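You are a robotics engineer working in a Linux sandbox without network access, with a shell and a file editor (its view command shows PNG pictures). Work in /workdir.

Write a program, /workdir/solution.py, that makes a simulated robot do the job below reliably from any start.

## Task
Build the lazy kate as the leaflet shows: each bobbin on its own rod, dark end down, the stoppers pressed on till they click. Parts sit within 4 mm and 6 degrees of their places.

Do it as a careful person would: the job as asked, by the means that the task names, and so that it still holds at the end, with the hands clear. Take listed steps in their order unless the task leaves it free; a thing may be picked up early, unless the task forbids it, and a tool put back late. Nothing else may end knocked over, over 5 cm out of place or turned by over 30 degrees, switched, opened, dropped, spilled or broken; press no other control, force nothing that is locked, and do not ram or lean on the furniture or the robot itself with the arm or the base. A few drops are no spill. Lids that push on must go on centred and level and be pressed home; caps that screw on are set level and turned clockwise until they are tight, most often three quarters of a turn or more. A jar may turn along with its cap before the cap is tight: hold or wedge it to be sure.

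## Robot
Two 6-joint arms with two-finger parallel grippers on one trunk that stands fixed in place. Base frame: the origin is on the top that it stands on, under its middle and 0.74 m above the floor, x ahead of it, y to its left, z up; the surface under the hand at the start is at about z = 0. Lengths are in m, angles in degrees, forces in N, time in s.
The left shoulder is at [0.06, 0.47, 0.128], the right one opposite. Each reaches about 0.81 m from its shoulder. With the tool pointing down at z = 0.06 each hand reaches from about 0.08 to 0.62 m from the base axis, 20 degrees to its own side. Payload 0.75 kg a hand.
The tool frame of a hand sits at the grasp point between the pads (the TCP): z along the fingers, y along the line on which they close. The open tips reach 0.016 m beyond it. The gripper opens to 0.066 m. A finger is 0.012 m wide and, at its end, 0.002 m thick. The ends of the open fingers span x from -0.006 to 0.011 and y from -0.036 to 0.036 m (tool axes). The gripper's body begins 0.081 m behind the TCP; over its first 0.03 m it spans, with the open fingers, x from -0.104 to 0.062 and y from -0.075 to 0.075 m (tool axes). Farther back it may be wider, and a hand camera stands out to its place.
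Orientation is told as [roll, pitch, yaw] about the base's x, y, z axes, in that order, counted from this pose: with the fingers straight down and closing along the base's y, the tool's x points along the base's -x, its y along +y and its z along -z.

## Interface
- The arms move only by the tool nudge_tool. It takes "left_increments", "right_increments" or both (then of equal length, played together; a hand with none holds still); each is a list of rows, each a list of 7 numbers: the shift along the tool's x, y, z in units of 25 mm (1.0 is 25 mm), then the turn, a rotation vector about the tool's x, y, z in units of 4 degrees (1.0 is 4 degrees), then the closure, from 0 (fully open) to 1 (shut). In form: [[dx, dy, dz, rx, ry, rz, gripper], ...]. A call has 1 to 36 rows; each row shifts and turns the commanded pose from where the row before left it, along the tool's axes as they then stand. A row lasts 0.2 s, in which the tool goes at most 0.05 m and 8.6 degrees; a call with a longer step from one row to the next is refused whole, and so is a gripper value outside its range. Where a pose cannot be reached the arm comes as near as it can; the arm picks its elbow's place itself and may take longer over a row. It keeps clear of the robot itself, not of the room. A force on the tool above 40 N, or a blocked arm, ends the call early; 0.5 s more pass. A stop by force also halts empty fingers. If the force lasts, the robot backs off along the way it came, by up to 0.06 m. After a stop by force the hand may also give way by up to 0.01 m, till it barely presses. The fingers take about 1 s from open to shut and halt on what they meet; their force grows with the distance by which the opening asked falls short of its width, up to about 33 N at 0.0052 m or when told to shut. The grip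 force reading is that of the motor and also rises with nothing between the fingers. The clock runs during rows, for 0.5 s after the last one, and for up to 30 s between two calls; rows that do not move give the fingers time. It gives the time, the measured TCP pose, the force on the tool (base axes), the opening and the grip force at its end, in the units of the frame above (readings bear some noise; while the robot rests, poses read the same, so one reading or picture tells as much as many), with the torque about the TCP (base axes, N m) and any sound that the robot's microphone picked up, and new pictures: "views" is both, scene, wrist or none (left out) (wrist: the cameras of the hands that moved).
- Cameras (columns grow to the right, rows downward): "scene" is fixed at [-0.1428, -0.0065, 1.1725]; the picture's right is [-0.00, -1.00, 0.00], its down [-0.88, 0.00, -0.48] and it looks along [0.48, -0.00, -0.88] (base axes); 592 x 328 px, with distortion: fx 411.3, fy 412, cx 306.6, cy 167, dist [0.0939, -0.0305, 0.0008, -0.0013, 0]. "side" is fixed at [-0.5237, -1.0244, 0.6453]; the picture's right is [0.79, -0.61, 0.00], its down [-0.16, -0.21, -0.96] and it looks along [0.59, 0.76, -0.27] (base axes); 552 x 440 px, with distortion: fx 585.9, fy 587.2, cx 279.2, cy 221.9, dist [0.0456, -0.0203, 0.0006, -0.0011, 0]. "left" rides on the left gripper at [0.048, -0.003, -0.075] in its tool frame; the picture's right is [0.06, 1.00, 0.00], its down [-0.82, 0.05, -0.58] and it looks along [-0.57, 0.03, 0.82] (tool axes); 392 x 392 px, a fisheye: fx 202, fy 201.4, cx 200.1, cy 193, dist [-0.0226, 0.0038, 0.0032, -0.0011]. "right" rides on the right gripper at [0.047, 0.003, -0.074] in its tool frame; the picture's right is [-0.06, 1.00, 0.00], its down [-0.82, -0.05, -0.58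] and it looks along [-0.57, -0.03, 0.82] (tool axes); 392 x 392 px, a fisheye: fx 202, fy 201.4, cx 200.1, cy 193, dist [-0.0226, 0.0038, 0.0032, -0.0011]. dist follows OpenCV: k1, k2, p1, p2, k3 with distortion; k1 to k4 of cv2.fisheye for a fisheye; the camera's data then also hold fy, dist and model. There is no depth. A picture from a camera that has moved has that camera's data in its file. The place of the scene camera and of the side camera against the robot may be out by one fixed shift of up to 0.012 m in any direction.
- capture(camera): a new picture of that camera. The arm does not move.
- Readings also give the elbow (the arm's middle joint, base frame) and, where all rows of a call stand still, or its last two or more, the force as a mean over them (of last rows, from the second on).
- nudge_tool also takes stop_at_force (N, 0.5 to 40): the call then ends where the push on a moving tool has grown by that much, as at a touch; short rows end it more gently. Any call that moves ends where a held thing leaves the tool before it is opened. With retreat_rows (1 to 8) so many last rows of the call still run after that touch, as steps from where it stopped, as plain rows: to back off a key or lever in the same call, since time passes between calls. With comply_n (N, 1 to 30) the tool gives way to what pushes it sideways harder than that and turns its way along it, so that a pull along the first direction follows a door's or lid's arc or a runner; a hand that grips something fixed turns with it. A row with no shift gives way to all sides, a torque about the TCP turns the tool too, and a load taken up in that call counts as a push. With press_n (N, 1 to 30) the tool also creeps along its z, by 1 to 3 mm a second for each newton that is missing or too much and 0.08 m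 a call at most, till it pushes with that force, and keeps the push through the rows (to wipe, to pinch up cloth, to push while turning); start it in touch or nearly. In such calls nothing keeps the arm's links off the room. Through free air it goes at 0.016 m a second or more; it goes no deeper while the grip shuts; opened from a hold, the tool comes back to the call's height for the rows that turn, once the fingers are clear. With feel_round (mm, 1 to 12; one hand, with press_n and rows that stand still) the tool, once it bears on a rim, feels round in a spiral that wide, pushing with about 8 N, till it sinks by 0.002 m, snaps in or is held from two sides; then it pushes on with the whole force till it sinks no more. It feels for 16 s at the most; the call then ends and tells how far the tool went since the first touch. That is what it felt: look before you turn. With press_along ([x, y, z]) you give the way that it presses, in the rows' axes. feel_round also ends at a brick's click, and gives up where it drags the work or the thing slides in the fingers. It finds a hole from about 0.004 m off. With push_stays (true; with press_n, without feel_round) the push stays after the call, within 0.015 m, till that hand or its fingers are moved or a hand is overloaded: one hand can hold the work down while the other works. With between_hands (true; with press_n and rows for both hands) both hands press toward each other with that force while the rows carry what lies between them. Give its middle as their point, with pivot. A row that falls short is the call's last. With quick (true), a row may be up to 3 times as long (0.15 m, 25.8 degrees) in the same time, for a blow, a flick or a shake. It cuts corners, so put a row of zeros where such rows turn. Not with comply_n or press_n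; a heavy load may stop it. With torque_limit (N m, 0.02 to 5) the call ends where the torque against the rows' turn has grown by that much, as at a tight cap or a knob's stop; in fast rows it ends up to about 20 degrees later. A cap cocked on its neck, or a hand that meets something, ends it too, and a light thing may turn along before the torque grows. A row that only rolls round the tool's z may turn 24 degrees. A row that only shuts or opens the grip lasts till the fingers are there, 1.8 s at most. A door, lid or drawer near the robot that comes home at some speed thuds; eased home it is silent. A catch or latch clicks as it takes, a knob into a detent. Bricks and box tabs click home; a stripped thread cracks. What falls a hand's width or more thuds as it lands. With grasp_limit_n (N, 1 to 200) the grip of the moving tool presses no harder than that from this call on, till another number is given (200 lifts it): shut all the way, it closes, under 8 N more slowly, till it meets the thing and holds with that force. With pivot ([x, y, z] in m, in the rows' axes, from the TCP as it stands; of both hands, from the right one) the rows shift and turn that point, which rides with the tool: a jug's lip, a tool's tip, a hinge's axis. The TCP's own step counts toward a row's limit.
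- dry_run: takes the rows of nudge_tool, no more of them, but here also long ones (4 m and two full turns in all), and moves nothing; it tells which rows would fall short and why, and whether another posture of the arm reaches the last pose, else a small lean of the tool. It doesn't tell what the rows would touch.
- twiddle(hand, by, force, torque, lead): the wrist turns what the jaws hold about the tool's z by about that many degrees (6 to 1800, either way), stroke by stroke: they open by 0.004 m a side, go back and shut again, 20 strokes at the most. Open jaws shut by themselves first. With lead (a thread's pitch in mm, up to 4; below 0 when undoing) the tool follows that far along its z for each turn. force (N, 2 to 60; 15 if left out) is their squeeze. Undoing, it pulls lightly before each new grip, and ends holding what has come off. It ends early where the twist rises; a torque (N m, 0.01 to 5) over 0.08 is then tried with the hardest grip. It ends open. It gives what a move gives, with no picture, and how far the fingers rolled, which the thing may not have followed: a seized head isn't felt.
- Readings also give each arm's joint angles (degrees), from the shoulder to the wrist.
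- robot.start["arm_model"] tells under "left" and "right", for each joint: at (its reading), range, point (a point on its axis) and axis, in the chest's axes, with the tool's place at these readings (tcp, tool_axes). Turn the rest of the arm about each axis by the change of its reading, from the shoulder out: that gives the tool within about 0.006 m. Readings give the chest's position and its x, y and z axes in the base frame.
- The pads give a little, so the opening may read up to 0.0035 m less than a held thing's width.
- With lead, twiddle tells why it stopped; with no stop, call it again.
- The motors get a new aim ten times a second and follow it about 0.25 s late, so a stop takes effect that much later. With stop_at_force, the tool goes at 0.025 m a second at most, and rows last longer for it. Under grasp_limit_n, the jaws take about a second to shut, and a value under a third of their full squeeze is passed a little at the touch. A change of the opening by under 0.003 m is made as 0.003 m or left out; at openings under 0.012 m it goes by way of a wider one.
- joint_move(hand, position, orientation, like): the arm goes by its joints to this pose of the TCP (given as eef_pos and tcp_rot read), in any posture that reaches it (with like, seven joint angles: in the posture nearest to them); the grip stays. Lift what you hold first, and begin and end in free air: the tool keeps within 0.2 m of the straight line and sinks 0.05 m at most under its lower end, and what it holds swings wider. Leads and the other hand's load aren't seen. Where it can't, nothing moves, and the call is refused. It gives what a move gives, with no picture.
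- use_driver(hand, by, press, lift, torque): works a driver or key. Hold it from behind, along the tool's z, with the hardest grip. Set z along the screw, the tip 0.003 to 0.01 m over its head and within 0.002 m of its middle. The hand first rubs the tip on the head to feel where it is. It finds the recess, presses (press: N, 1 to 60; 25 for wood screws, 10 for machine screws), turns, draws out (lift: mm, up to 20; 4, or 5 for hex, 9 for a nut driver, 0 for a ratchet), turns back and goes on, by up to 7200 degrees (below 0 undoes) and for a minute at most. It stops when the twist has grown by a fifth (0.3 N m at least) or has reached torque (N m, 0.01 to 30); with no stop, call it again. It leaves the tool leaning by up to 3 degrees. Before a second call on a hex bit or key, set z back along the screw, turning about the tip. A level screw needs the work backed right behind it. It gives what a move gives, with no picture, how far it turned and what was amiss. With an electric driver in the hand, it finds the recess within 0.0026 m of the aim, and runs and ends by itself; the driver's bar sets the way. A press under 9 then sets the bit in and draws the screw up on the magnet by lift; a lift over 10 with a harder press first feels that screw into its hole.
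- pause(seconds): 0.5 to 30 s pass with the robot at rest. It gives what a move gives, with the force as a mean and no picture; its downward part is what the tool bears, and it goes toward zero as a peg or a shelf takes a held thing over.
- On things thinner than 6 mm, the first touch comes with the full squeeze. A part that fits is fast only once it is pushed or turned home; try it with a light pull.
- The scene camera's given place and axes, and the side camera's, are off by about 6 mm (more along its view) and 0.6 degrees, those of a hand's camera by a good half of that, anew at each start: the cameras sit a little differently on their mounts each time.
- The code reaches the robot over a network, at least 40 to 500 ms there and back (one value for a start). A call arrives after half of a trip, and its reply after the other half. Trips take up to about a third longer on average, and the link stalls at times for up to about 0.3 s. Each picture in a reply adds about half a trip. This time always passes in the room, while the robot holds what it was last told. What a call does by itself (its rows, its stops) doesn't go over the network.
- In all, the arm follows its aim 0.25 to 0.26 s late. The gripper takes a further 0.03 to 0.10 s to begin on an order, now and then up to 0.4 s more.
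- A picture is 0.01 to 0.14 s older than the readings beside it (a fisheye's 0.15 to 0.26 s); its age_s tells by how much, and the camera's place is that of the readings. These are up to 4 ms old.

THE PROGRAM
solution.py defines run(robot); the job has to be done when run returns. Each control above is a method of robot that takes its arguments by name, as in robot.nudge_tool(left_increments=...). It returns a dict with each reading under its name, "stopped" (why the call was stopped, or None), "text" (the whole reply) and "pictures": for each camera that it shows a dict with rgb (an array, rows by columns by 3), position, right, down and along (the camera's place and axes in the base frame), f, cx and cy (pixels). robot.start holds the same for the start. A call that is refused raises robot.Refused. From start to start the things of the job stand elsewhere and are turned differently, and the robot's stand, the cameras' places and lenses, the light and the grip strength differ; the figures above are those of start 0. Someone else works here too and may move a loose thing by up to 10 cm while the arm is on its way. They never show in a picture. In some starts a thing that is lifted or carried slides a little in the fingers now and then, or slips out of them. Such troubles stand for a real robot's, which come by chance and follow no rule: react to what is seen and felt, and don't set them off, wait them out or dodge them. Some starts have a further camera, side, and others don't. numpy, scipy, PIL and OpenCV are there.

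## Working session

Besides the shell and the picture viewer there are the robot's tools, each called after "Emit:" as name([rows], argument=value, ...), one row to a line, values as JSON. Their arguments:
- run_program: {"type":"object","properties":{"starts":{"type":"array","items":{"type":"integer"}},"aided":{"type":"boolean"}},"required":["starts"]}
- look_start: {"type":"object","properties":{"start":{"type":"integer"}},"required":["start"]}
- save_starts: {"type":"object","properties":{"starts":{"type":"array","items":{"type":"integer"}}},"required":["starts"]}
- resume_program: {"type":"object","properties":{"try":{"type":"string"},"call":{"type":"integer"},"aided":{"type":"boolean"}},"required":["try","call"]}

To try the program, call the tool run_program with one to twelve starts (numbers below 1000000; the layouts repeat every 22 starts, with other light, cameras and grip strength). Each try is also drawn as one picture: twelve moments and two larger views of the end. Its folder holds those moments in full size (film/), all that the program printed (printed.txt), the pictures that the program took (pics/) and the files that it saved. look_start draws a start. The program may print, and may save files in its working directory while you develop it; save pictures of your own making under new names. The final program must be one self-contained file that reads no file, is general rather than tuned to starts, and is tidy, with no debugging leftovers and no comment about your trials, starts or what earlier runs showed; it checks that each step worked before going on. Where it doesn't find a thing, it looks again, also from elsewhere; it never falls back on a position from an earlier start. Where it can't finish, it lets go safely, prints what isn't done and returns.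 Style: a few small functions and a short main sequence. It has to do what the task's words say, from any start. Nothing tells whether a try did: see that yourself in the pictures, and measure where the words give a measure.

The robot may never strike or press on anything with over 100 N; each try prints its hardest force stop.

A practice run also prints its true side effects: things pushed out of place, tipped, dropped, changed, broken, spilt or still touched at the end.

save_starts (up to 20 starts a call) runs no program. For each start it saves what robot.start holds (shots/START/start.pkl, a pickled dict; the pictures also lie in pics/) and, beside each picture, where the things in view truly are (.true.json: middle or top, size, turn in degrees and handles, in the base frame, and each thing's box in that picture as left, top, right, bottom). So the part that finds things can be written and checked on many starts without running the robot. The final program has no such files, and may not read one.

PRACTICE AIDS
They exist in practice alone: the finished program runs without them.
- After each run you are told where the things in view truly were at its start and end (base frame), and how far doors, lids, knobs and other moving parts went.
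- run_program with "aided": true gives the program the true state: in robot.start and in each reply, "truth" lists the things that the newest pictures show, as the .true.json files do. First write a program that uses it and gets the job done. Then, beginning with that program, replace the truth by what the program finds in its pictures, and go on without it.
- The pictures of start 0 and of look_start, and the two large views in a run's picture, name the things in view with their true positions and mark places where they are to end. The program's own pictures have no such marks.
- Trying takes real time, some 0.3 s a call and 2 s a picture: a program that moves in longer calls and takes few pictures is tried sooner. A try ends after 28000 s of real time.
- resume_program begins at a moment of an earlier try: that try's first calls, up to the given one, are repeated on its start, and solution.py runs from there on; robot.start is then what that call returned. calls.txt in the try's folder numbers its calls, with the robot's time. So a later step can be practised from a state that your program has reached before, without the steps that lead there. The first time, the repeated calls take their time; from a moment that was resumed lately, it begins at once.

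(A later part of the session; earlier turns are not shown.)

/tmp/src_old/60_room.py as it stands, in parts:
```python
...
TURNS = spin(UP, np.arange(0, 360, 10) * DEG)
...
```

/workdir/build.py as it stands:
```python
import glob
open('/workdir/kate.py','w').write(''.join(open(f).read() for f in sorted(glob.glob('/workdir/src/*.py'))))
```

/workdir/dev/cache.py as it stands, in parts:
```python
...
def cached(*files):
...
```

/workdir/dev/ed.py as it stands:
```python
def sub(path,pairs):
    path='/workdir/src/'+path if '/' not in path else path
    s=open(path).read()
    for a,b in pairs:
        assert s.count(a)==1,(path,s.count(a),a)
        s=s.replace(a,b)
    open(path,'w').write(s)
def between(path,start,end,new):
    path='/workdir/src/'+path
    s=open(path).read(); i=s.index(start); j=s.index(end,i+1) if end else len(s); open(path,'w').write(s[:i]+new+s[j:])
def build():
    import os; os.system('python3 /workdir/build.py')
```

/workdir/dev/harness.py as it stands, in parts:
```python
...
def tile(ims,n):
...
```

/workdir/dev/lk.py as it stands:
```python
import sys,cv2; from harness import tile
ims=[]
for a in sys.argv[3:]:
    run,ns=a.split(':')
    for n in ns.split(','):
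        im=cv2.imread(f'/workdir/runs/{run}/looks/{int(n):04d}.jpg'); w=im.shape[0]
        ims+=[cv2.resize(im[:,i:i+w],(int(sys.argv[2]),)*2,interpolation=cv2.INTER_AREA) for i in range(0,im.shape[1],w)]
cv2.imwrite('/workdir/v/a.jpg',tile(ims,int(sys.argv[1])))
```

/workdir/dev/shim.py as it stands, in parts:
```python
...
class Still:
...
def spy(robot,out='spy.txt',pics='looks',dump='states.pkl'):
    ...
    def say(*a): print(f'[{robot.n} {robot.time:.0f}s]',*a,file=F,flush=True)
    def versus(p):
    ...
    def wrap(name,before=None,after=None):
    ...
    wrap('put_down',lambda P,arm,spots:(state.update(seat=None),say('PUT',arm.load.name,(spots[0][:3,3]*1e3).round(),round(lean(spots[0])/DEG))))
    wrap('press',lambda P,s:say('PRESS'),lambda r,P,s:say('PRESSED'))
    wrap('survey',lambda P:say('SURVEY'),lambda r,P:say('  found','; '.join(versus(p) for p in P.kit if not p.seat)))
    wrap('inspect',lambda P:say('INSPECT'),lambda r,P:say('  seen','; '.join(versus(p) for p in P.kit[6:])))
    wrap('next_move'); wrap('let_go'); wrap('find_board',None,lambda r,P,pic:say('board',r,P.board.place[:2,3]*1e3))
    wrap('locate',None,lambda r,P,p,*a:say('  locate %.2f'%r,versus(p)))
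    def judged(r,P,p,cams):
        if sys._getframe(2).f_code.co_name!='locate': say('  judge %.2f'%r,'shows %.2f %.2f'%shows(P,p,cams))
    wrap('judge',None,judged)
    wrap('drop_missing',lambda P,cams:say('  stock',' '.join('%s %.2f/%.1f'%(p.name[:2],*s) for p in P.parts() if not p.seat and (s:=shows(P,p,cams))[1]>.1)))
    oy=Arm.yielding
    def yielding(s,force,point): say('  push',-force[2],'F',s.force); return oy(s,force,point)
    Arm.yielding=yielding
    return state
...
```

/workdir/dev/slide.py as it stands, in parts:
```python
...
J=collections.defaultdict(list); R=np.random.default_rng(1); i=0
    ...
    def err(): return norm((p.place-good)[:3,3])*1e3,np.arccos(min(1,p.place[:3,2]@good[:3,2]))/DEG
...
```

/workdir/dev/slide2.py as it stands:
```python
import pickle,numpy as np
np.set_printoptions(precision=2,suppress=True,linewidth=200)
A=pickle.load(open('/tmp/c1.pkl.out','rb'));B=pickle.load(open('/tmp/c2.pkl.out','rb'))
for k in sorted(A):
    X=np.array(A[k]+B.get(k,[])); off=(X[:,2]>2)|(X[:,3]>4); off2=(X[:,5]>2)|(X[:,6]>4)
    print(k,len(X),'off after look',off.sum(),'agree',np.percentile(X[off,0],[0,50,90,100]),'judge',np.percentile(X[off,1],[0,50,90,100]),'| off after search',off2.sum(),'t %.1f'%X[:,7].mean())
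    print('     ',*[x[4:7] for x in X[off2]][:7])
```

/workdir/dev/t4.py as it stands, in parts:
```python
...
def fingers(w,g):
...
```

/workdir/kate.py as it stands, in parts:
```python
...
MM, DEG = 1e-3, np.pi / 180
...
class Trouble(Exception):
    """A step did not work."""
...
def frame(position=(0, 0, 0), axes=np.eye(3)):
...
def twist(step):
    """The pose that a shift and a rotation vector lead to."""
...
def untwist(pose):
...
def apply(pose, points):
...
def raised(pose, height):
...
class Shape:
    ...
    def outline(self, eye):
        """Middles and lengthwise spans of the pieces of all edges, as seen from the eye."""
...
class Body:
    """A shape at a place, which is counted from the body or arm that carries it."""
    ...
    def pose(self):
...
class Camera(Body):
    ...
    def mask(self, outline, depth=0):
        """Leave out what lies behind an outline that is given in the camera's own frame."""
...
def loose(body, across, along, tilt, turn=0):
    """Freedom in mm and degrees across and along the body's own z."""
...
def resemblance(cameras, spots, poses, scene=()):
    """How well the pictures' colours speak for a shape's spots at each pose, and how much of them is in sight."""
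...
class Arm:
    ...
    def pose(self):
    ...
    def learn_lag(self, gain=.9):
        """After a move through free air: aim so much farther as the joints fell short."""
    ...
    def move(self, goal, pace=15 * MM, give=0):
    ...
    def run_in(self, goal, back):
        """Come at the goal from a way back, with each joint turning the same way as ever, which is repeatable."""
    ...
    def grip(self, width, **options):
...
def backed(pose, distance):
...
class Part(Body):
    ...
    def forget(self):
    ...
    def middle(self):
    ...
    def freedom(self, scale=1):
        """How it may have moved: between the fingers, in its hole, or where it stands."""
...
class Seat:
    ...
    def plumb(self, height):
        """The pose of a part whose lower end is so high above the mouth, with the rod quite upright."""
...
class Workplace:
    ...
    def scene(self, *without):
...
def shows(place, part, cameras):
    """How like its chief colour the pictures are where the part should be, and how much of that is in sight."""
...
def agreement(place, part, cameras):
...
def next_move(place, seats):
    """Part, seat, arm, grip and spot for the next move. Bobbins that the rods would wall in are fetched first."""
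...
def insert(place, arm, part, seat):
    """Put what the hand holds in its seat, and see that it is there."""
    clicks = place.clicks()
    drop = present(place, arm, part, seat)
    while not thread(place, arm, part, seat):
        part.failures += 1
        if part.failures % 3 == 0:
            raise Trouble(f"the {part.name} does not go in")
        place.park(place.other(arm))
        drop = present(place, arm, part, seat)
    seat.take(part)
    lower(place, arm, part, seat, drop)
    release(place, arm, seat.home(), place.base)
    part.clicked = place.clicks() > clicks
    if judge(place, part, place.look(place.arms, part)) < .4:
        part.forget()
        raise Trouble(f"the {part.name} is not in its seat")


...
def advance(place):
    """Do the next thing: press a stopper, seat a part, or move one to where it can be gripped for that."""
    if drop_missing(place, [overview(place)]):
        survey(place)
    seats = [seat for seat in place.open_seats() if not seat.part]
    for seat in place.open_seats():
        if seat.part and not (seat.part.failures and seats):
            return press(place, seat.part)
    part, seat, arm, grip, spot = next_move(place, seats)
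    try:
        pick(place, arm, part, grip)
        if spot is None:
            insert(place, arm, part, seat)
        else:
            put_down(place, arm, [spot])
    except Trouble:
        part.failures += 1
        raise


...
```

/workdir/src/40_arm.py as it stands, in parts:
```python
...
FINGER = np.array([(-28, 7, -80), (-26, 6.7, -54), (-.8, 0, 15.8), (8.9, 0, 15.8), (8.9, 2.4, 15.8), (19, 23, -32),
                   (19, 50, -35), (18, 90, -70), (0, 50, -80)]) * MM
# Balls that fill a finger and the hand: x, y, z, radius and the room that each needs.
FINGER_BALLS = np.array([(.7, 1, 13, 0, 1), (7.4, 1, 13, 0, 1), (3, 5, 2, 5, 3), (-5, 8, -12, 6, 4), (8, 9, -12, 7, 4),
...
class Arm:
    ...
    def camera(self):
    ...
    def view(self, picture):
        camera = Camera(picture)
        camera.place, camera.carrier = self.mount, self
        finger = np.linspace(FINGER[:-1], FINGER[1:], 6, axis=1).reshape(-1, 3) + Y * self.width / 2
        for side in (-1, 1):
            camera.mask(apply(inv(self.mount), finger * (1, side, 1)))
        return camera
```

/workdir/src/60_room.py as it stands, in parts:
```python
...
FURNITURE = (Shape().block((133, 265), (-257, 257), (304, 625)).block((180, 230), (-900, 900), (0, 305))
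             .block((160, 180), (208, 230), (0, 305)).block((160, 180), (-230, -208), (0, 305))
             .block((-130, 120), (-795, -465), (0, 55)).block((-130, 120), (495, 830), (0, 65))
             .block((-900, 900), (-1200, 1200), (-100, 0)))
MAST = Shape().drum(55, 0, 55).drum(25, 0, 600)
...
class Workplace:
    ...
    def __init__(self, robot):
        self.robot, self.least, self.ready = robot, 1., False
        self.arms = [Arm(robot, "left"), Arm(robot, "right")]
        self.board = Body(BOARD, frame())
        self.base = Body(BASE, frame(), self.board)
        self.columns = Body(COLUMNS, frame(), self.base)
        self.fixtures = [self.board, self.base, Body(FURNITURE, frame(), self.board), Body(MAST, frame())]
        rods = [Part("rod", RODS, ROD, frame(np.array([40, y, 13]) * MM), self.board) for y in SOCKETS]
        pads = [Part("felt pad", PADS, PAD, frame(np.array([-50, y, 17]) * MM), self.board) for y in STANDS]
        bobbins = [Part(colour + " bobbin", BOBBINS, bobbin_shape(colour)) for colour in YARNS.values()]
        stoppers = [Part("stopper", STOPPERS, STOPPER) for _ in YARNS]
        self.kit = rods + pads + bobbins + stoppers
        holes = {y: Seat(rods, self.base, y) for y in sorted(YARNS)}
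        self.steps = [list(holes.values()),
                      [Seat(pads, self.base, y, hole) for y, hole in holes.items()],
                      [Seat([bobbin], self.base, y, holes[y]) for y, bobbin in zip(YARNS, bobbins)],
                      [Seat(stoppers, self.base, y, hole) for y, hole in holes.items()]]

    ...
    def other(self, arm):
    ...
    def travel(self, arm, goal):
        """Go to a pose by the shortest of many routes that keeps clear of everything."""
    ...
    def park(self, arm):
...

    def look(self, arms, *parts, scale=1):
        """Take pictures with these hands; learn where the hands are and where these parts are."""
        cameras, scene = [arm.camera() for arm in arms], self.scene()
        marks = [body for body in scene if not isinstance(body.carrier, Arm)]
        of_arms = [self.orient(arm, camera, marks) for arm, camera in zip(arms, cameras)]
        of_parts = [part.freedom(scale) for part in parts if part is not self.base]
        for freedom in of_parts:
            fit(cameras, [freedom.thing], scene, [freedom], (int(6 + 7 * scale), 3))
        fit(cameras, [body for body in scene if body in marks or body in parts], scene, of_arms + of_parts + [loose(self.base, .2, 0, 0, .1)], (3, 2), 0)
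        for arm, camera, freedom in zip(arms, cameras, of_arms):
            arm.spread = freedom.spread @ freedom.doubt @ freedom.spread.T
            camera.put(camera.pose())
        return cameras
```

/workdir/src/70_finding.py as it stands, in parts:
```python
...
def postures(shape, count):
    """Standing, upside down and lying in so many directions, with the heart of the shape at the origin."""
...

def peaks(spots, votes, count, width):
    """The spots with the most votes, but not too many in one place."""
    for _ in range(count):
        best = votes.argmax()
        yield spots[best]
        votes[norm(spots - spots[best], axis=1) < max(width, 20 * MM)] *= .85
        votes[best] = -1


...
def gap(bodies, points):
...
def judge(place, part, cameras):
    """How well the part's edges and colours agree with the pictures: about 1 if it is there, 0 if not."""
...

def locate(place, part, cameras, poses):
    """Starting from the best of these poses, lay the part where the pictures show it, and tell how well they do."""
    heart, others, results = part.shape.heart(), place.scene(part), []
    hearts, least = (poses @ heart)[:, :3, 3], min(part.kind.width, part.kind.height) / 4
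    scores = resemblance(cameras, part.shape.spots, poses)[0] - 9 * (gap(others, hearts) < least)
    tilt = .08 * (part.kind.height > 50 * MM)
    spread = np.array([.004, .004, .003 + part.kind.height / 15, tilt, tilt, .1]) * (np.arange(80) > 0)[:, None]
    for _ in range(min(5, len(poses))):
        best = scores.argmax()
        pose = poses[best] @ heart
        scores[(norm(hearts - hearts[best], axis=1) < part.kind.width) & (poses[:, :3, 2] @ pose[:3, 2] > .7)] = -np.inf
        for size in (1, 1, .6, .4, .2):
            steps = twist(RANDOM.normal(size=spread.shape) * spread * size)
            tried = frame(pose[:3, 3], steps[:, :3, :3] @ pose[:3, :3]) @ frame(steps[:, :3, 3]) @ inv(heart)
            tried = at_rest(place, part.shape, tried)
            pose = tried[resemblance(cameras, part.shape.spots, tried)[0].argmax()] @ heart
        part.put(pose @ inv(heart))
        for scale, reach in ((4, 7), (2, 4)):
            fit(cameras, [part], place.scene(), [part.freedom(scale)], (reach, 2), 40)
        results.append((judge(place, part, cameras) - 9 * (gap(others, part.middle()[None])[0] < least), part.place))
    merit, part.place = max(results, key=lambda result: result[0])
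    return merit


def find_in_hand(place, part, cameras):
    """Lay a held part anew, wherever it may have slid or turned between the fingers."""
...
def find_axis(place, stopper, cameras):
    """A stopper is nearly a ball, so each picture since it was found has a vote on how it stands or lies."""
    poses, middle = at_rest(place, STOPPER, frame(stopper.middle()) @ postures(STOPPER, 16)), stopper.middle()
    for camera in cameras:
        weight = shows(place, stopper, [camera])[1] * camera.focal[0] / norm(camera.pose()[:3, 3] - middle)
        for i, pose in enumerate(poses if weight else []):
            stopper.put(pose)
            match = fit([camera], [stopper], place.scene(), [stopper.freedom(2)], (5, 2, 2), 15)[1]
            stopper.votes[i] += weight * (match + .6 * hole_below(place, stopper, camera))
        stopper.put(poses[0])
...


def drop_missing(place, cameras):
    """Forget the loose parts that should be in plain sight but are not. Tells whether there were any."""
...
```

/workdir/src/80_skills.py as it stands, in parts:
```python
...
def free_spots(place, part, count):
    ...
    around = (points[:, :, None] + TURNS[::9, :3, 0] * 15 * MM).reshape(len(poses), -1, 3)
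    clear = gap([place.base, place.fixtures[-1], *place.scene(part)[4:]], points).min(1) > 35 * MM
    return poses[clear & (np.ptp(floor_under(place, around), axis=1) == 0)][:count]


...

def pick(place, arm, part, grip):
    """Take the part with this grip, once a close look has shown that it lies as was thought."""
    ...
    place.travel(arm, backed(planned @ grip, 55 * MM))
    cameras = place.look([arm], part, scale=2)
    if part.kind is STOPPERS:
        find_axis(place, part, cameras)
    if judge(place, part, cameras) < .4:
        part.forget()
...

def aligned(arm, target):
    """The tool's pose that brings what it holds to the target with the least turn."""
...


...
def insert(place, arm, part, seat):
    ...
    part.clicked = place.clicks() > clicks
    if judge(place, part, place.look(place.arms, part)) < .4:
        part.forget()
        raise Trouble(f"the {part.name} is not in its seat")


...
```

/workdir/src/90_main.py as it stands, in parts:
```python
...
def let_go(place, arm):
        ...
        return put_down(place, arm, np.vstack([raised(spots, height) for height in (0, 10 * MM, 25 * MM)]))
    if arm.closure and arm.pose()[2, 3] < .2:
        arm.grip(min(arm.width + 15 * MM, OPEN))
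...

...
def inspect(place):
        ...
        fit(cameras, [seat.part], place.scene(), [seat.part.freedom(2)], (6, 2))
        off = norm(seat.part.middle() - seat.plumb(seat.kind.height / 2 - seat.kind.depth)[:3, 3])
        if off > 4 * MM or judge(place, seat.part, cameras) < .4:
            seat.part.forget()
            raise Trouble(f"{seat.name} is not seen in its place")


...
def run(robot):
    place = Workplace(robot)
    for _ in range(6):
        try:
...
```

```bash
cd /workdir/dev; python3 - <<'E'
from ed import *
between('70_finding.py','def find_in_hand','def hole_below','''def find_in_hand(place, part, cameras):
    """Lay a held part anew, in case it has slid or turned between the fingers."""
    start, results = part.place, [(judge(place, part, cameras) + .06, part.place)]
    spread = np.array([4 * MM, MM, 4 * MM, DEG, 9 * DEG, DEG]) * (3 if part.kind.height > 50 * MM else 1)
    steps = RANDOM.normal(size=(3000, 6)) * (1, 0, 1, 0, 1, 0) * RANDOM.uniform(.2, 1.3, (3000, 1))
    places = twist(steps * spread) @ start
    scores = resemblance(cameras, part.shape.spots, part.carrier.pose() @ places)[0]
    for _ in range(14):
        part.place = places[scores.argmax()]
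        scores[norm(steps - steps[scores.argmax()], axis=1) < .6] = -np.inf
        for scale, reach in ((3, 16), (2, 8)):
            fit(cameras, [part], place.scene(), [part.freedom(scale)], (reach, 3))
        moved = norm((untwist(part.place @ inv(start)) / spread)[::2])
        results.append((judge(place, part, cameras) - .04 * moved, part.place))
    merit, part.place = max(results, key=lambda result: result[0])
    return merit


''')
build()
E
cat >> slide.py <<'E'
E
sed -i 's/    J\[p.name.split()\[-1\],len(arms)\].append((a1,j1,\*e1,m,\*e2,time.time()-t0))/    t0=time.time()-t0; p.place=good; find_in_hand(P,p,C); J[p.name.split()[-1],len(arms)].append((a1,j1,*e1,m,*e2,t0,*err()))/' slide.py
cat >> slide2.py <<'E'
    print('      false jumps',*[x[8:] for x in X[X[:,8]>.3]])
E
export OMP_NUM_THREADS=1 OPENBLAS_NUM_THREADS=1
time (python3 slide.py /tmp/c1.pkl 2 > /tmp/a.txt & python3 slide.py /tmp/c2.pkl 2 > /tmp/b.txt; wait); cat /tmp/a.txt /tmp/b.txt; python3 slide2.py
```

```text
019_start2 348 teal bobbin 1 was 0.15 now 0.60 merit 0.83 lean 57/59 [ 4.3 -3.4  0.2]
019_start2 354 teal bobbin 2 was 0.15 now 0.44 merit 0.58 lean 51/53 [ 4.5 -2.9  2.2]
019_start2 360 teal bobbin 2 was 0.12 now 0.44 merit 0.63 lean 55/55 [ 4.  -2.9  2.2]
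019_start2 381 teal bobbin 2 was 0.09 now 0.48 merit 0.62 lean 92/93 [ 4.6 -4.6  0. ]
019_start10 27 teal bobbin 1 was 0.28 now 0.64 merit 0.68 lean 36/36 [5.1 2.3 1.1]
019_start10 30 teal bobbin 1 was 0.30 now 0.71 merit 0.94 lean 22/22 [3.7 3.9 1.3]
019_start20 333 teal bobbin 1 was 0.16 now 0.68 merit 0.85 lean 9/9 [12.6 -8.2 -1.4]
019_start3 44 teal bobbin 1 was 0.30 now 0.62 merit 0.88 lean 30/31 [ 15.8 -21.1  -0.8]
019_start16 27 teal bobbin 1 was 0.22 now 0.59 merit 0.56 lean 32/33 [-1.   2.7  1.2]
019_start16 31 teal bobbin 1 was 0.21 now 0.70 merit 0.86 lean 18/19 [-0.9 -1.1  2.1]
('bobbin', 1) 27 off after look 22 agree [0.09 0.31 0.45 0.49] judge [-0.34  0.43  0.65  0.91] | off after search 0 t 0.7
     
      false jumps
('bobbin', 2) 40 off after look 29 agree [0.1  0.21 0.31 0.46] judge [-0.31  0.35  0.55  0.85] | off after search 1 t 1.3
      [0.93 6.29 3.34]
      false jumps [6.3  3.13]
('pad', 1) 20 off after look 10 agree [0.34 0.65 0.79 0.93] judge [0.25 0.74 0.98 1.06] | off after search 1 t 0.4
      [0.92 1.77 4.32]
      false jumps [1.02 0.38] [2.03 0.51] [1.96 4.24] [2.29 4.24] [1.58 4.02]
('pad', 2) 37 off after look 16 agree [0.25 0.37 0.51 0.53] judge [0.16 0.59 0.79 0.86] | off after search 2 t 0.8
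      [ 0.46  3.73 11.09] [0.95 2.09 3.41]
      false jumps
('rod', 1) 19 off after look 19 agree [0.35 0.49 0.74 0.76] judge [0.08 0.62 1.02 1.04] | off after search 4 t 0.5
      [1.02 1.27 4.66] [1.02 2.07 1.2 ] [1.09 2.56 2.87] [1.1  4.83 3.01]
      false jumps [1.4  1.71]
('rod', 2) 32 off after look 26 agree [0.23 0.36 0.49 0.6 ] judge [0.01 0.37 0.61 0.66] | off after search 6 t 0.9
      [0.79 3.27 0.03] [ 0.67 16.31  4.35] [ 0.6  21.2   0.11] [0.76 9.09 0.06] [ 0.61 12.57  0.19] [0.75 3.1  1.5 ]
      false jumps [3.29 0.08]
('stopper', 1) 21 off after look 5 agree [0.25 0.64 0.7  0.7 ] judge [0.42 0.89 0.91 0.91] | off after search 0 t 0.4
     
      false jumps
('stopper', 2) 37 off after look 16 agree [0.37 0.55 0.59 0.63] judge [0.58 0.74 0.84 0.88] | off after search 7 t 0.7
      [0.9  1.71 7.16] [0.69 2.43 9.45] [0.88 1.05 4.32] [0.8  1.76 8.35] [0.95 0.94 4.55] [0.65 2.03 6.31] [0.64 1.34 5.75]
      false jumps [1.69 7.15] [ 2.14 10.82]
real	3m40.215s
user	6m55.530s
sys	0m3.807s
```

```bash
cd /workdir; grep -B3 TROUBLE runs/019_start3/spy.txt | cut -c1-220; echo; grep -B4 TROUBLE runs/019_start16/spy.txt | cut -c1-200 | head -40; grep -h "stock" runs/019_*/spy.txt | grep -o "[a-z][a-z] 0\.[012][0-9]/[0-9.]*" | sort | uniq -c | sort -k2,3 | head -40
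```

```text
[20 68s]   look l 534 0.69 d 2 teal bobbin l11.2/11 e[ 15.5 -20.5  -1. ] 
[20 68s]   judge 0.57 shows 0.34 0.19
[20 68s]   stock gr 0.00/0.1 te 0.34/0.2 st 0.32/0.6 st 0.06/0.6
[20 68s] TROUBLE in pick things are not as they were by the teal bobbin
--
[349 841s]   look l 258 0.80 d 2 orange bobbin l0.2/0 e[ 13.5 -19.8  -0. ] 
[349 841s]   judge 0.83 shows 0.83 0.30
[349 841s]   stock or 0.83/0.3 st 0.00/0.3
[349 841s] TROUBLE in pick things are not as they were by the orange bobbin
--
[567 1315s]   judge 0.85 shows 0.59 0.43
[567 1315s]   judge 0.94 shows 0.61 0.80
[567 1315s]   judge 1.06 shows 0.75 0.81
[567 1315s] TROUBLE in inspect the left orange bobbin is not seen in its place

[531 1121s] PICK stopper left [156. -21.  16.] grip 90 az -90 tilt 10 least 1
[533 1127s]   look l 587 0.46 d 1 stopper l90.3/180 e[-3.5 -0.7  3.2] 
[533 1127s]   judge 1.01 shows 0.77 0.70
[533 1127s]   stock st 0.77/0.7
[533 1127s] TROUBLE in pick things are not as they were by the stopper
--
[542 1143s] PICK stopper right [156. -23.  16.] grip 130 az 110 tilt 50 least 1
[544 1158s]   look r 274 0.60 d 3 stopper l179.9/180 e[-2.6  2.   2.6] 
[544 1158s]   judge 0.80 shows 0.45 0.60
[544 1158s]   stock st 0.45/0.6
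[544 1158s] TROUBLE in pick things are not as they were by the stopper
--
[553 1174s] PICK stopper left [153. -14.  15.] grip 90 az 112 tilt 10 least 1
[556 1185s]   look l 634 0.53 d 2 stopper l90.0/180 e[-3.2  0.9  2.7] 
[556 1185s]   judge 0.66 shows 0.50 0.67
[556 1185s]   stock st 0.50/0.7
[556 1185s] TROUBLE in pick things are not as they were by the stopper
--
[566 1203s] PICK stopper left [156. -23.  16.] grip 50 az -113 tilt 40 least 1
[569 1216s]   look l 281 0.64 d 3 stopper l89.6/180 e[-3.3 -1.9  3.3] 
[569 1216s]   judge 0.86 shows 0.56 0.75
[569 1216s]   stock st 0.56/0.7
[569 1216s] TROUBLE in pick things are not as they were by the stopper
--
[606 1298s] PICK stopper right [ 161. -222.   11.] grip 50 az 121 tilt 39 least 1
[609 1311s]   look r 194 0.55 d 4 stopper l89.3/94 e[-17.9  41.2  -1. ] 
[609 1311s]   judge -0.00 shows 0.00 0.73
[609 1311s]   stock 
[609 1311s] TROUBLE in pick things are not as they were by the stopper
--
[625 1346s] PICK stopper right [ 181. -264.   14.] grip 50 az -179 tilt 40 least 1
[628 1358s]   look r 81 0.61 d 3 stopper l90.0/94 e[-1.4 -2.2  1.9] 
[628 1358s]   judge 0.79 shows 0.45 0.70
[628 1358s]   stock st 0.45/0.7
[628 1358s] TROUBLE in pick things are not as they were by the stopper
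      1 fe 0.10/0.3
      1 fe 0.20/0.3
      1 fe 0.21/0.3
      3 fe 0.23/0.3
      2 fe 0.24/0.3
      1 fe 0.25/0.2
      3 fe 0.27/0.3
      2 fe 0.28/0.3
      2 fe 0.29/0.3
      1 gr 0.00/0.1
      1 gr 0.18/0.1
      1 gr 0.19/0.5
      1 gr 0.26/0.6
      1 or 0.00/0.1
      1 or 0.01/0.1
      1 or 0.09/0.1
      1 or 0.26/0.1
      2 st 0.00/0.1
     14 st 0.00/0.2
      1 st 0.00/0.3
      1 st 0.01/0.2
      1 st 0.06/0.6
      1 st 0.07/0.2
      1 st 0.13/0.5
      1 st 0.16/0.2
      1 st 0.17/0.3
      1 st 0.18/0.6
      1 st 0.21/0.2
      1 st 0.21/0.3
      1 st 0.25/0.1
      1 st 0.26/0.4
      1 st 0.27/0.7
      1 st 0.28/0.5
      1 te 0.05/0.1
      1 te 0.27/0.1
```

```bash
cd /workdir/dev; python3 lk.py 2 588 019_start3:20,349; sed -n 1,16p ../runs/019_start3/spy.txt | cut -c1-900
```

```text
[2 2s] board True [340.2  50.9]
[5 12s] board True [340.   50.9]
[7 18s] SURVEY
[9 20s]   look lr 1276 0.70 d 29 20  
[10 20s]   stock fe 0.50/0.9 fe 0.53/1.0 fe 0.56/1.0
[12 25s]   look l 701 0.76 d 5  
[15 34s]   look r 759 0.64 d 5  
[16 38s]   locate 0.96 grey bobbin l0.1/0 e[ 13.3 -18.    0.5]
[16 38s]   locate 0.98 teal bobbin l9.7/11 e[ 15.7 -21.   -0.5]
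[16 38s]   locate 0.99 orange bobbin l0.5/0 e[ 12.9 -19.1   0.7]
[16 38s]   locate 1.11 stopper l0.1/0 e[ 15.7 -19.5  -1.6]
[16 38s]   locate 1.07 stopper l0.1/0 e[ 14.6 -18.7  -0.9]
[16 38s]   locate 1.08 stopper l0.1/0 e[ 14.3 -18.9  -1.2]
[16 38s]   found rod l0.0/0 e[ 16.4 -19.4  -0. ]; rod l0.0/0 e[ 16.9 -19.4  -0. ]; rod l0.0/0 e[ 17.3 -19.4  -0. ]; felt pad l0.0/0 e[ 16.3 -18.7  -0. ]; felt pad l0.0/0 e[ 16.9 -18.7  -0. ]; felt pad l0.0/0 e[ 17.4 -18.7  -0. ]; grey bobbin l0.1/0 e[ 13.3 -18.    0.5]; teal bobbin l9.7/11 e[ 15.7 -21.   -0.5]; orange bobbin l0.5/0 e[ 12.9 -19.1   0.7]; stopper l0.1/0 e[ 15.7 -19.5  -1.6]; stopper l0.1/0 e[ 14.6 -18.7  -0.9]; stopper l0.1/0 e[ 14.3 -18.9  -1.2]
[17 38s]   stock fe 0.47/0.3 fe 0.45/0.3 fe 0.44/0.3 te 0.59/0.1 st 0.73/0.2 st 0.89/0.2 st 0.84/0.2
[17 38s] PICK teal bobbin left [483.  49.  55.] grip 45 az 21 tilt 36 least 1
```

View /workdir/v/a.jpg

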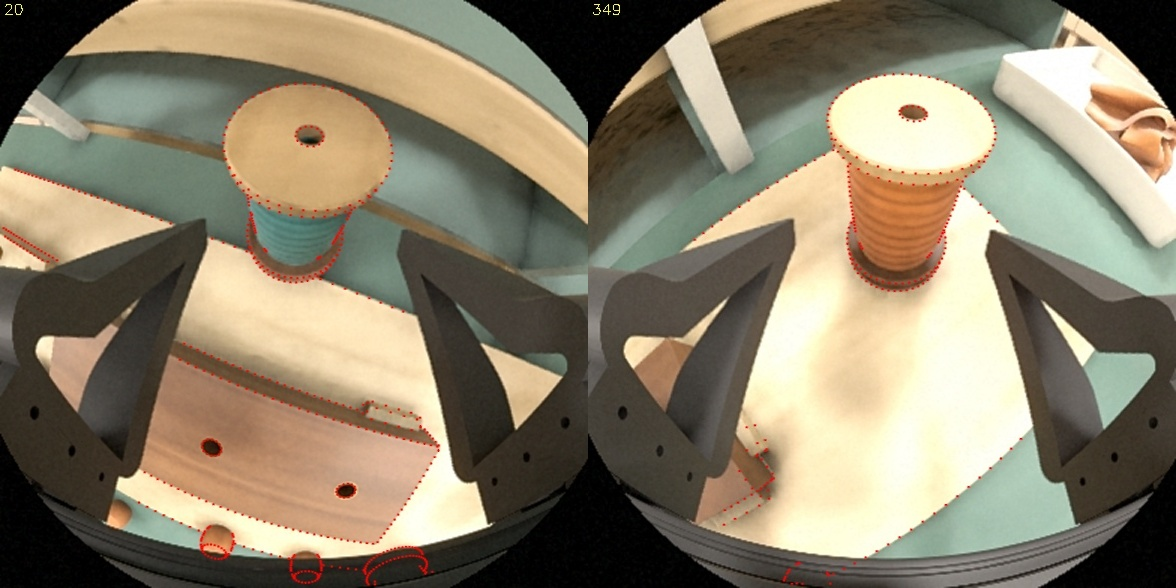

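```bash
cd /workdir/dev; python3 - <<'E'
from ed import *
sub('40_arm.py',[
('''# Balls that fill a finger''','''RAIL = np.array([(20, -75, -110), (20, -75, -71), (20, 75, -71), (20, 75, -110)]) * MM
# Balls that fill a finger'''),
('''        finger = np.linspace(FINGER[:-1], FINGER[1:], 6, axis=1).reshape(-1, 3) + Y * self.width / 2
        for side in (-1, 1):
            camera.mask(apply(inv(self.mount), finger * (1, side, 1)))
''','''        finger = FINGER + Y * self.width / 2
        for corners in (finger, finger * (1, -1, 1), RAIL):
            camera.mask(apply(inv(self.mount), np.linspace(corners, np.roll(corners, -1, 0), 20, axis=1).reshape(-1, 3)))
''')])
build()
E
cat > mk.py <<'E'
from cache import *
ims=[]; seen=set()
for run,n,P,arms,parts,k,cams,truth in cached('/tmp/c1.pkl','/tmp/c2.pkl'):
    if run in seen or len(arms)<2: continue
    seen.add(run); a=arms[len(seen)%2]; c=cams()[len(seen)%2]; im=(255*c.rgb[...,::-1]**.7).astype(np.uint8); m=c.depth==0; im[m]=im[m]//2+np.uint8((0,0,100)); ims.append(im[150:])
cv2.imwrite('/workdir/v/a.jpg',tile(ims[:9],3))
E
python3 mk.py
```

```text
(no output)
```

View /workdir/v/a.jpg

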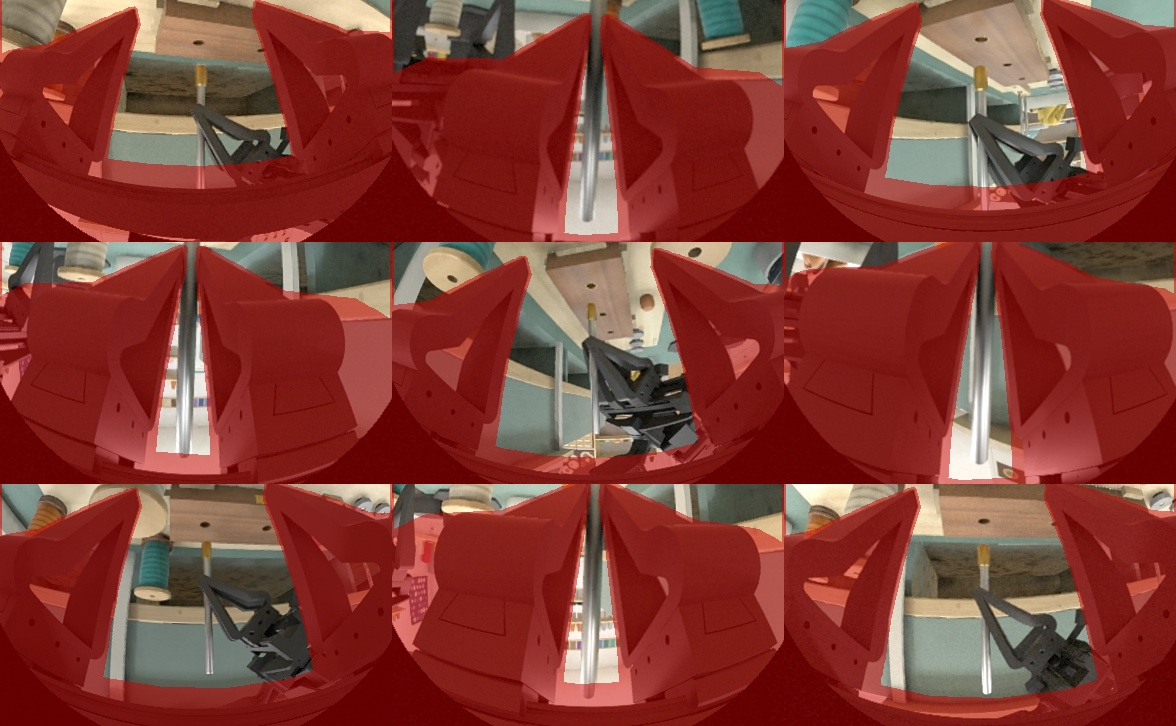

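```bash
cd /workdir/dev; python3 - <<'E'
from ed import *
sub('60_room.py',[
('''    def look(self, arms, *parts, scale=1):''','''    def trace(self, part, cameras, scale):
        """Follow a part from where it was believed to be."""
        freedom = part.freedom(scale)
        if fit(cameras, [part], self.scene(), [freedom], (int(6 + 7 * scale), 3))[1] < .5 and isinstance(part.carrier, Arm):
            find_in_hand(self, part, cameras)
            return part.freedom()
        return freedom

    def look(self, arms, *parts, scale=1):'''),
('''        of_parts = [part.freedom(scale) for part in parts if part is not self.base]
        for freedom in of_parts:
            fit(cameras, [freedom.thing], scene, [freedom], (int(6 + 7 * scale), 3))
        fit(cameras, [body for body in scene if body in marks or body in parts], scene, of_arms + of_parts + [loose(self.base, .2, 0, 0, .1)], (3, 2), 0)
''','''        of_parts = [self.trace(part, cameras, scale) for part in parts if part is not self.base]
        fit(cameras, [body for body in scene if body in marks or body in parts], scene,
            [*of_arms, *of_parts, loose(self.base, .2, 0, 0, .1)], (3, 2), 0)
''')])
sub('70_finding.py',[
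('''def locate(place''','''def confirm(place, part, cameras):
    if judge(place, part, cameras) < .4:
        part.forget()
        raise Trouble(f"the {part.name} is not where it should be")


def locate(place'''),
('''    merit, part.place = max(results, key=lambda result: result[0])
    return merit


def hole_below''','''    part.place = max(results, key=lambda result: result[0])[1]


def hole_below'''),
('postures(STOPPER, 16)), stopper.middle()','STOPPER_POSTURES), stopper.middle()'),
('''def peaks(''','''STOPPER_POSTURES = postures(STOPPER, 16)


def peaks(''')])
between('80_skills.py','def pick(','def aligned','''def approach(place, arm, part, grip):
    """Go near the part, and make sure by a close look that it and its neighbours lie as was thought."""
    place.park(place.other(arm))
    arm.closure, planned = 1 - part.kind.opening / OPEN, part.pose()
    place.travel(arm, backed(planned @ grip, 55 * MM))
    cameras = place.look([arm], part, scale=2)
    if part.kind is STOPPERS:
        find_axis(place, part, cameras)
    confirm(place, part, cameras)
    if drop_missing(place, cameras) or part.pose()[:3, 2] @ planned[:3, 2] < .9:
        raise Trouble(f"things are not as they were by the {part.name}")
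    turns = np.einsum("nij,ij->n", (part.pose() @ TURNS)[:, :3, :3], planned[:3, :3])
    part.place = part.place @ TURNS[turns.argmax()]


def lift(place, arm, part):
    """Lift the part, first drawing it out if it stands under the wall's ledge."""
    start, asides = arm.pose(), np.vstack([np.zeros(3), RING * 18 * MM])
    points = apply(raised(part.pose(), 30 * MM), part.shape.outline(X)[0]) + asides[:, None]
    aside = asides[np.minimum(gap([place.furniture], points).min(1), 15 * MM).argmax()]
    if aside.any():
        arm.move(frame(aside + 7 * MM * UP) @ start, 4 * MM)
    arm.move(frame(aside + 50 * MM * UP) @ start, 8 * MM)


def pick(place, arm, part, grip):
    approach(place, arm, part, grip)
    for distance in (25 * MM, 0):
        arm.move(backed(part.pose() @ grip, distance), 8 * MM)
        arm.learn_lag()
        confirm(place, part, place.look([arm], part))
    for attempt in range(4):
        miss = (inv(arm.pose()) @ part.pose() @ grip)[:3, 3]
        if norm(miss) < 2.5 * MM or attempt == 3:
            break
        arm.run_in(part.pose() @ grip, -15 * MM * arm.pose()[:3, 2])
        arm.learn_lag(.7)
        place.look([arm], part)
    arm.grip(0, grasp_limit_n=part.kind.squeeze)
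    if not .5 * part.kind.width < arm.width < part.kind.width + 3 * MM:
        raise Trouble(f"the {part.name} is not between the fingers")
    part.place, part.carrier, arm.load = frame(miss * (1, 0, 1)) @ inv(grip), arm, part
    lift(place, arm, part)
    place.look([arm], part, scale=3)


''')
sub('80_skills.py',[
('''    place.look([arm], part, scale=2)


def line_up''','''    part.votes = STOPPER_POSTURES[:, :3, 2] @ part.pose()[:3, 2] * 300 / (1 + part.failures)
    place.look([arm], part, scale=2)


def line_up'''),
('''    if judge(place, part, place.look(place.arms, part)) < .4:
        part.forget()
        raise Trouble(f"the {part.name} is not in its seat")
''','''    confirm(place, part, place.look(place.arms, part))
'''),
('place.fixtures[-1], *place.scene(part)[4:]','place.mast, *place.scene(part)[4:]')])
sub('60_room.py',[
('''        self.fixtures = [self.board, self.base, Body(FURNITURE, frame(), self.board), Body(MAST, frame())]
''','''        self.furniture, self.mast = Body(FURNITURE, frame(), self.board), Body(MAST, frame())
        self.fixtures = [self.board, self.base, self.furniture, self.mast]
''')])
sub('90_main.py',[
('''    if arm.closure and arm.pose()[2, 3] < .2:''','''    if arm.pose()[2, 3] < .2:'''),
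('''        off = norm(seat.part.middle() - seat.plumb(seat.kind.height / 2 - seat.kind.depth)[:3, 3])
        if off > 4 * MM or judge(place, seat.part, cameras) < .4:
            seat.part.forget()
            raise Trouble(f"{seat.name} is not seen in its place")
''','''        confirm(place, seat.part, cameras)
        if norm(seat.part.middle() - seat.plumb(seat.kind.height / 2 - seat.kind.depth)[:3, 3]) > 7 * MM:
            seat.part.forget()
            raise Trouble(f"{seat.name} is not in its place")
'''),
('for _ in range(6):','for _ in range(14):')])
build()
E
grep -A12 INSPECT ../runs/019_start3/spy.txt | cut -c1-400 | head -40; tail -5 ../runs/019_start0/printed.txt; ls ../runs/019_start0
```

```text
[560 1285s] INSPECT
[563 1296s]   look l 865 0.66 d 1  
[566 1309s]   look r 930 0.51 d 2  
[567 1315s]   judge 0.71 shows 0.39 1.16
[567 1315s]   judge 0.62 shows 0.40 1.16
[567 1315s]   judge 0.85 shows 0.59 0.43
[567 1315s]   judge 0.94 shows 0.61 0.80
[567 1315s]   judge 1.06 shows 0.75 0.81
[567 1315s] TROUBLE in inspect the left orange bobbin is not seen in its place
[569 1319s] SURVEY
[571 1321s]   look lr 1148 0.61 d 2 1  
[572 1321s]   stock 
[574 1327s]   look l 866 0.63 d 1  
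--
[578 1340s] INSPECT
[580 1347s]   look l 854 0.67 d 0  
[583 1359s]   look r 929 0.52 d 2  
[584 1365s]   judge 0.74 shows 0.42 1.16
[584 1365s]   judge 0.65 shows 0.41 1.16
[584 1365s]   judge 0.79 shows 0.55 0.43
[584 1365s]   judge 0.92 shows 0.62 0.80
[584 1365s]   judge 1.08 shows 0.79 0.81
[584 1365s]   judge 0.83 shows 0.62 0.36
[584 1365s]   seen grey bobbin l0.8/0 e[ 15.1 -18.9   1.3]; teal bobbin l0.6/0 e[ 14.  -19.6   1. ]; orange bobbin l0.8/0 e[ 16.  -18.1   1.4]; stopper l0.9/0 e[ 15.4 -19.1   0.5]; stopper l0.9/0 e[ 14.6 -19.    1.1]; stopper l0.3/0 e[ 15.  -18.7   0.4]
The lazy kate is built.
calls.txt
film
film.png
kate_used.py
log.pkl
looks
pics
printed.txt
solution.py
spy.txt
states.pkl
```

```bash
cd /workdir/dev; python3 - <<'E'
from ed import *
sub('80_skills.py',[
('''    clicks = place.clicks()
    drop = present''','''    drop = present'''),
('''    part.clicked = place.clicks() > clicks
    confirm''','''    confirm''')])
sub('90_main.py',[
('''    part, seat, arm, grip, spot = next_move(place, seats)
''','''    part, seat, arm, grip, spot = next_move(place, seats)
    clicks = place.clicks()
'''),
('''        part.failures += 1
        raise
''','''        part.failures += 1
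        raise
    finally:
        part.clicked = place.clicks() > clicks
''')])
sub('/workdir/dev/shim.py',[
("if sys._getframe(2).f_code.co_name!='locate':","if sys._getframe(2).f_code.co_name not in ('locate','find_in_hand','<listcomp>') and (r<.6 or not p.carrier):"),
("    wrap('judge',None,judged)\n","""    wrap('judge',None,judged)
    wrap('find_in_hand',lambda P,p,c:state.update(was=p.place),lambda r,P,p,c:say('  in hand moved',untwist(p.place@inv(state['was']))/([MM]*3+[DEG]*3),'agree %.2f'%agreement(P,p,c)))
    wrap('find_axis',None,lambda r,P,p,c:say('  axis',versus(p),np.sort(p.votes)[-3:].round()))
"""),
("for p in P.parts() if not p.seat and (s:=shows(P,p,cams))[1]>.1)))","for p in P.parts() if not p.seat and (s:=shows(P,p,cams))[1]>.1 and s[0]<.25)))")])
build()
E
python3 -m pyflakes ../kate.py 2>/dev/null | head; python3 m5.py 019_start2 "[348,354]"
```

```text
348 1.0s teal bobbin [ 4.2 -3.3  0.4] lean 57.3/59 agree 0.60
354 2.1s teal bobbin [ 5.2 -3.5  1.9] lean 50.4/53 agree 0.45
```

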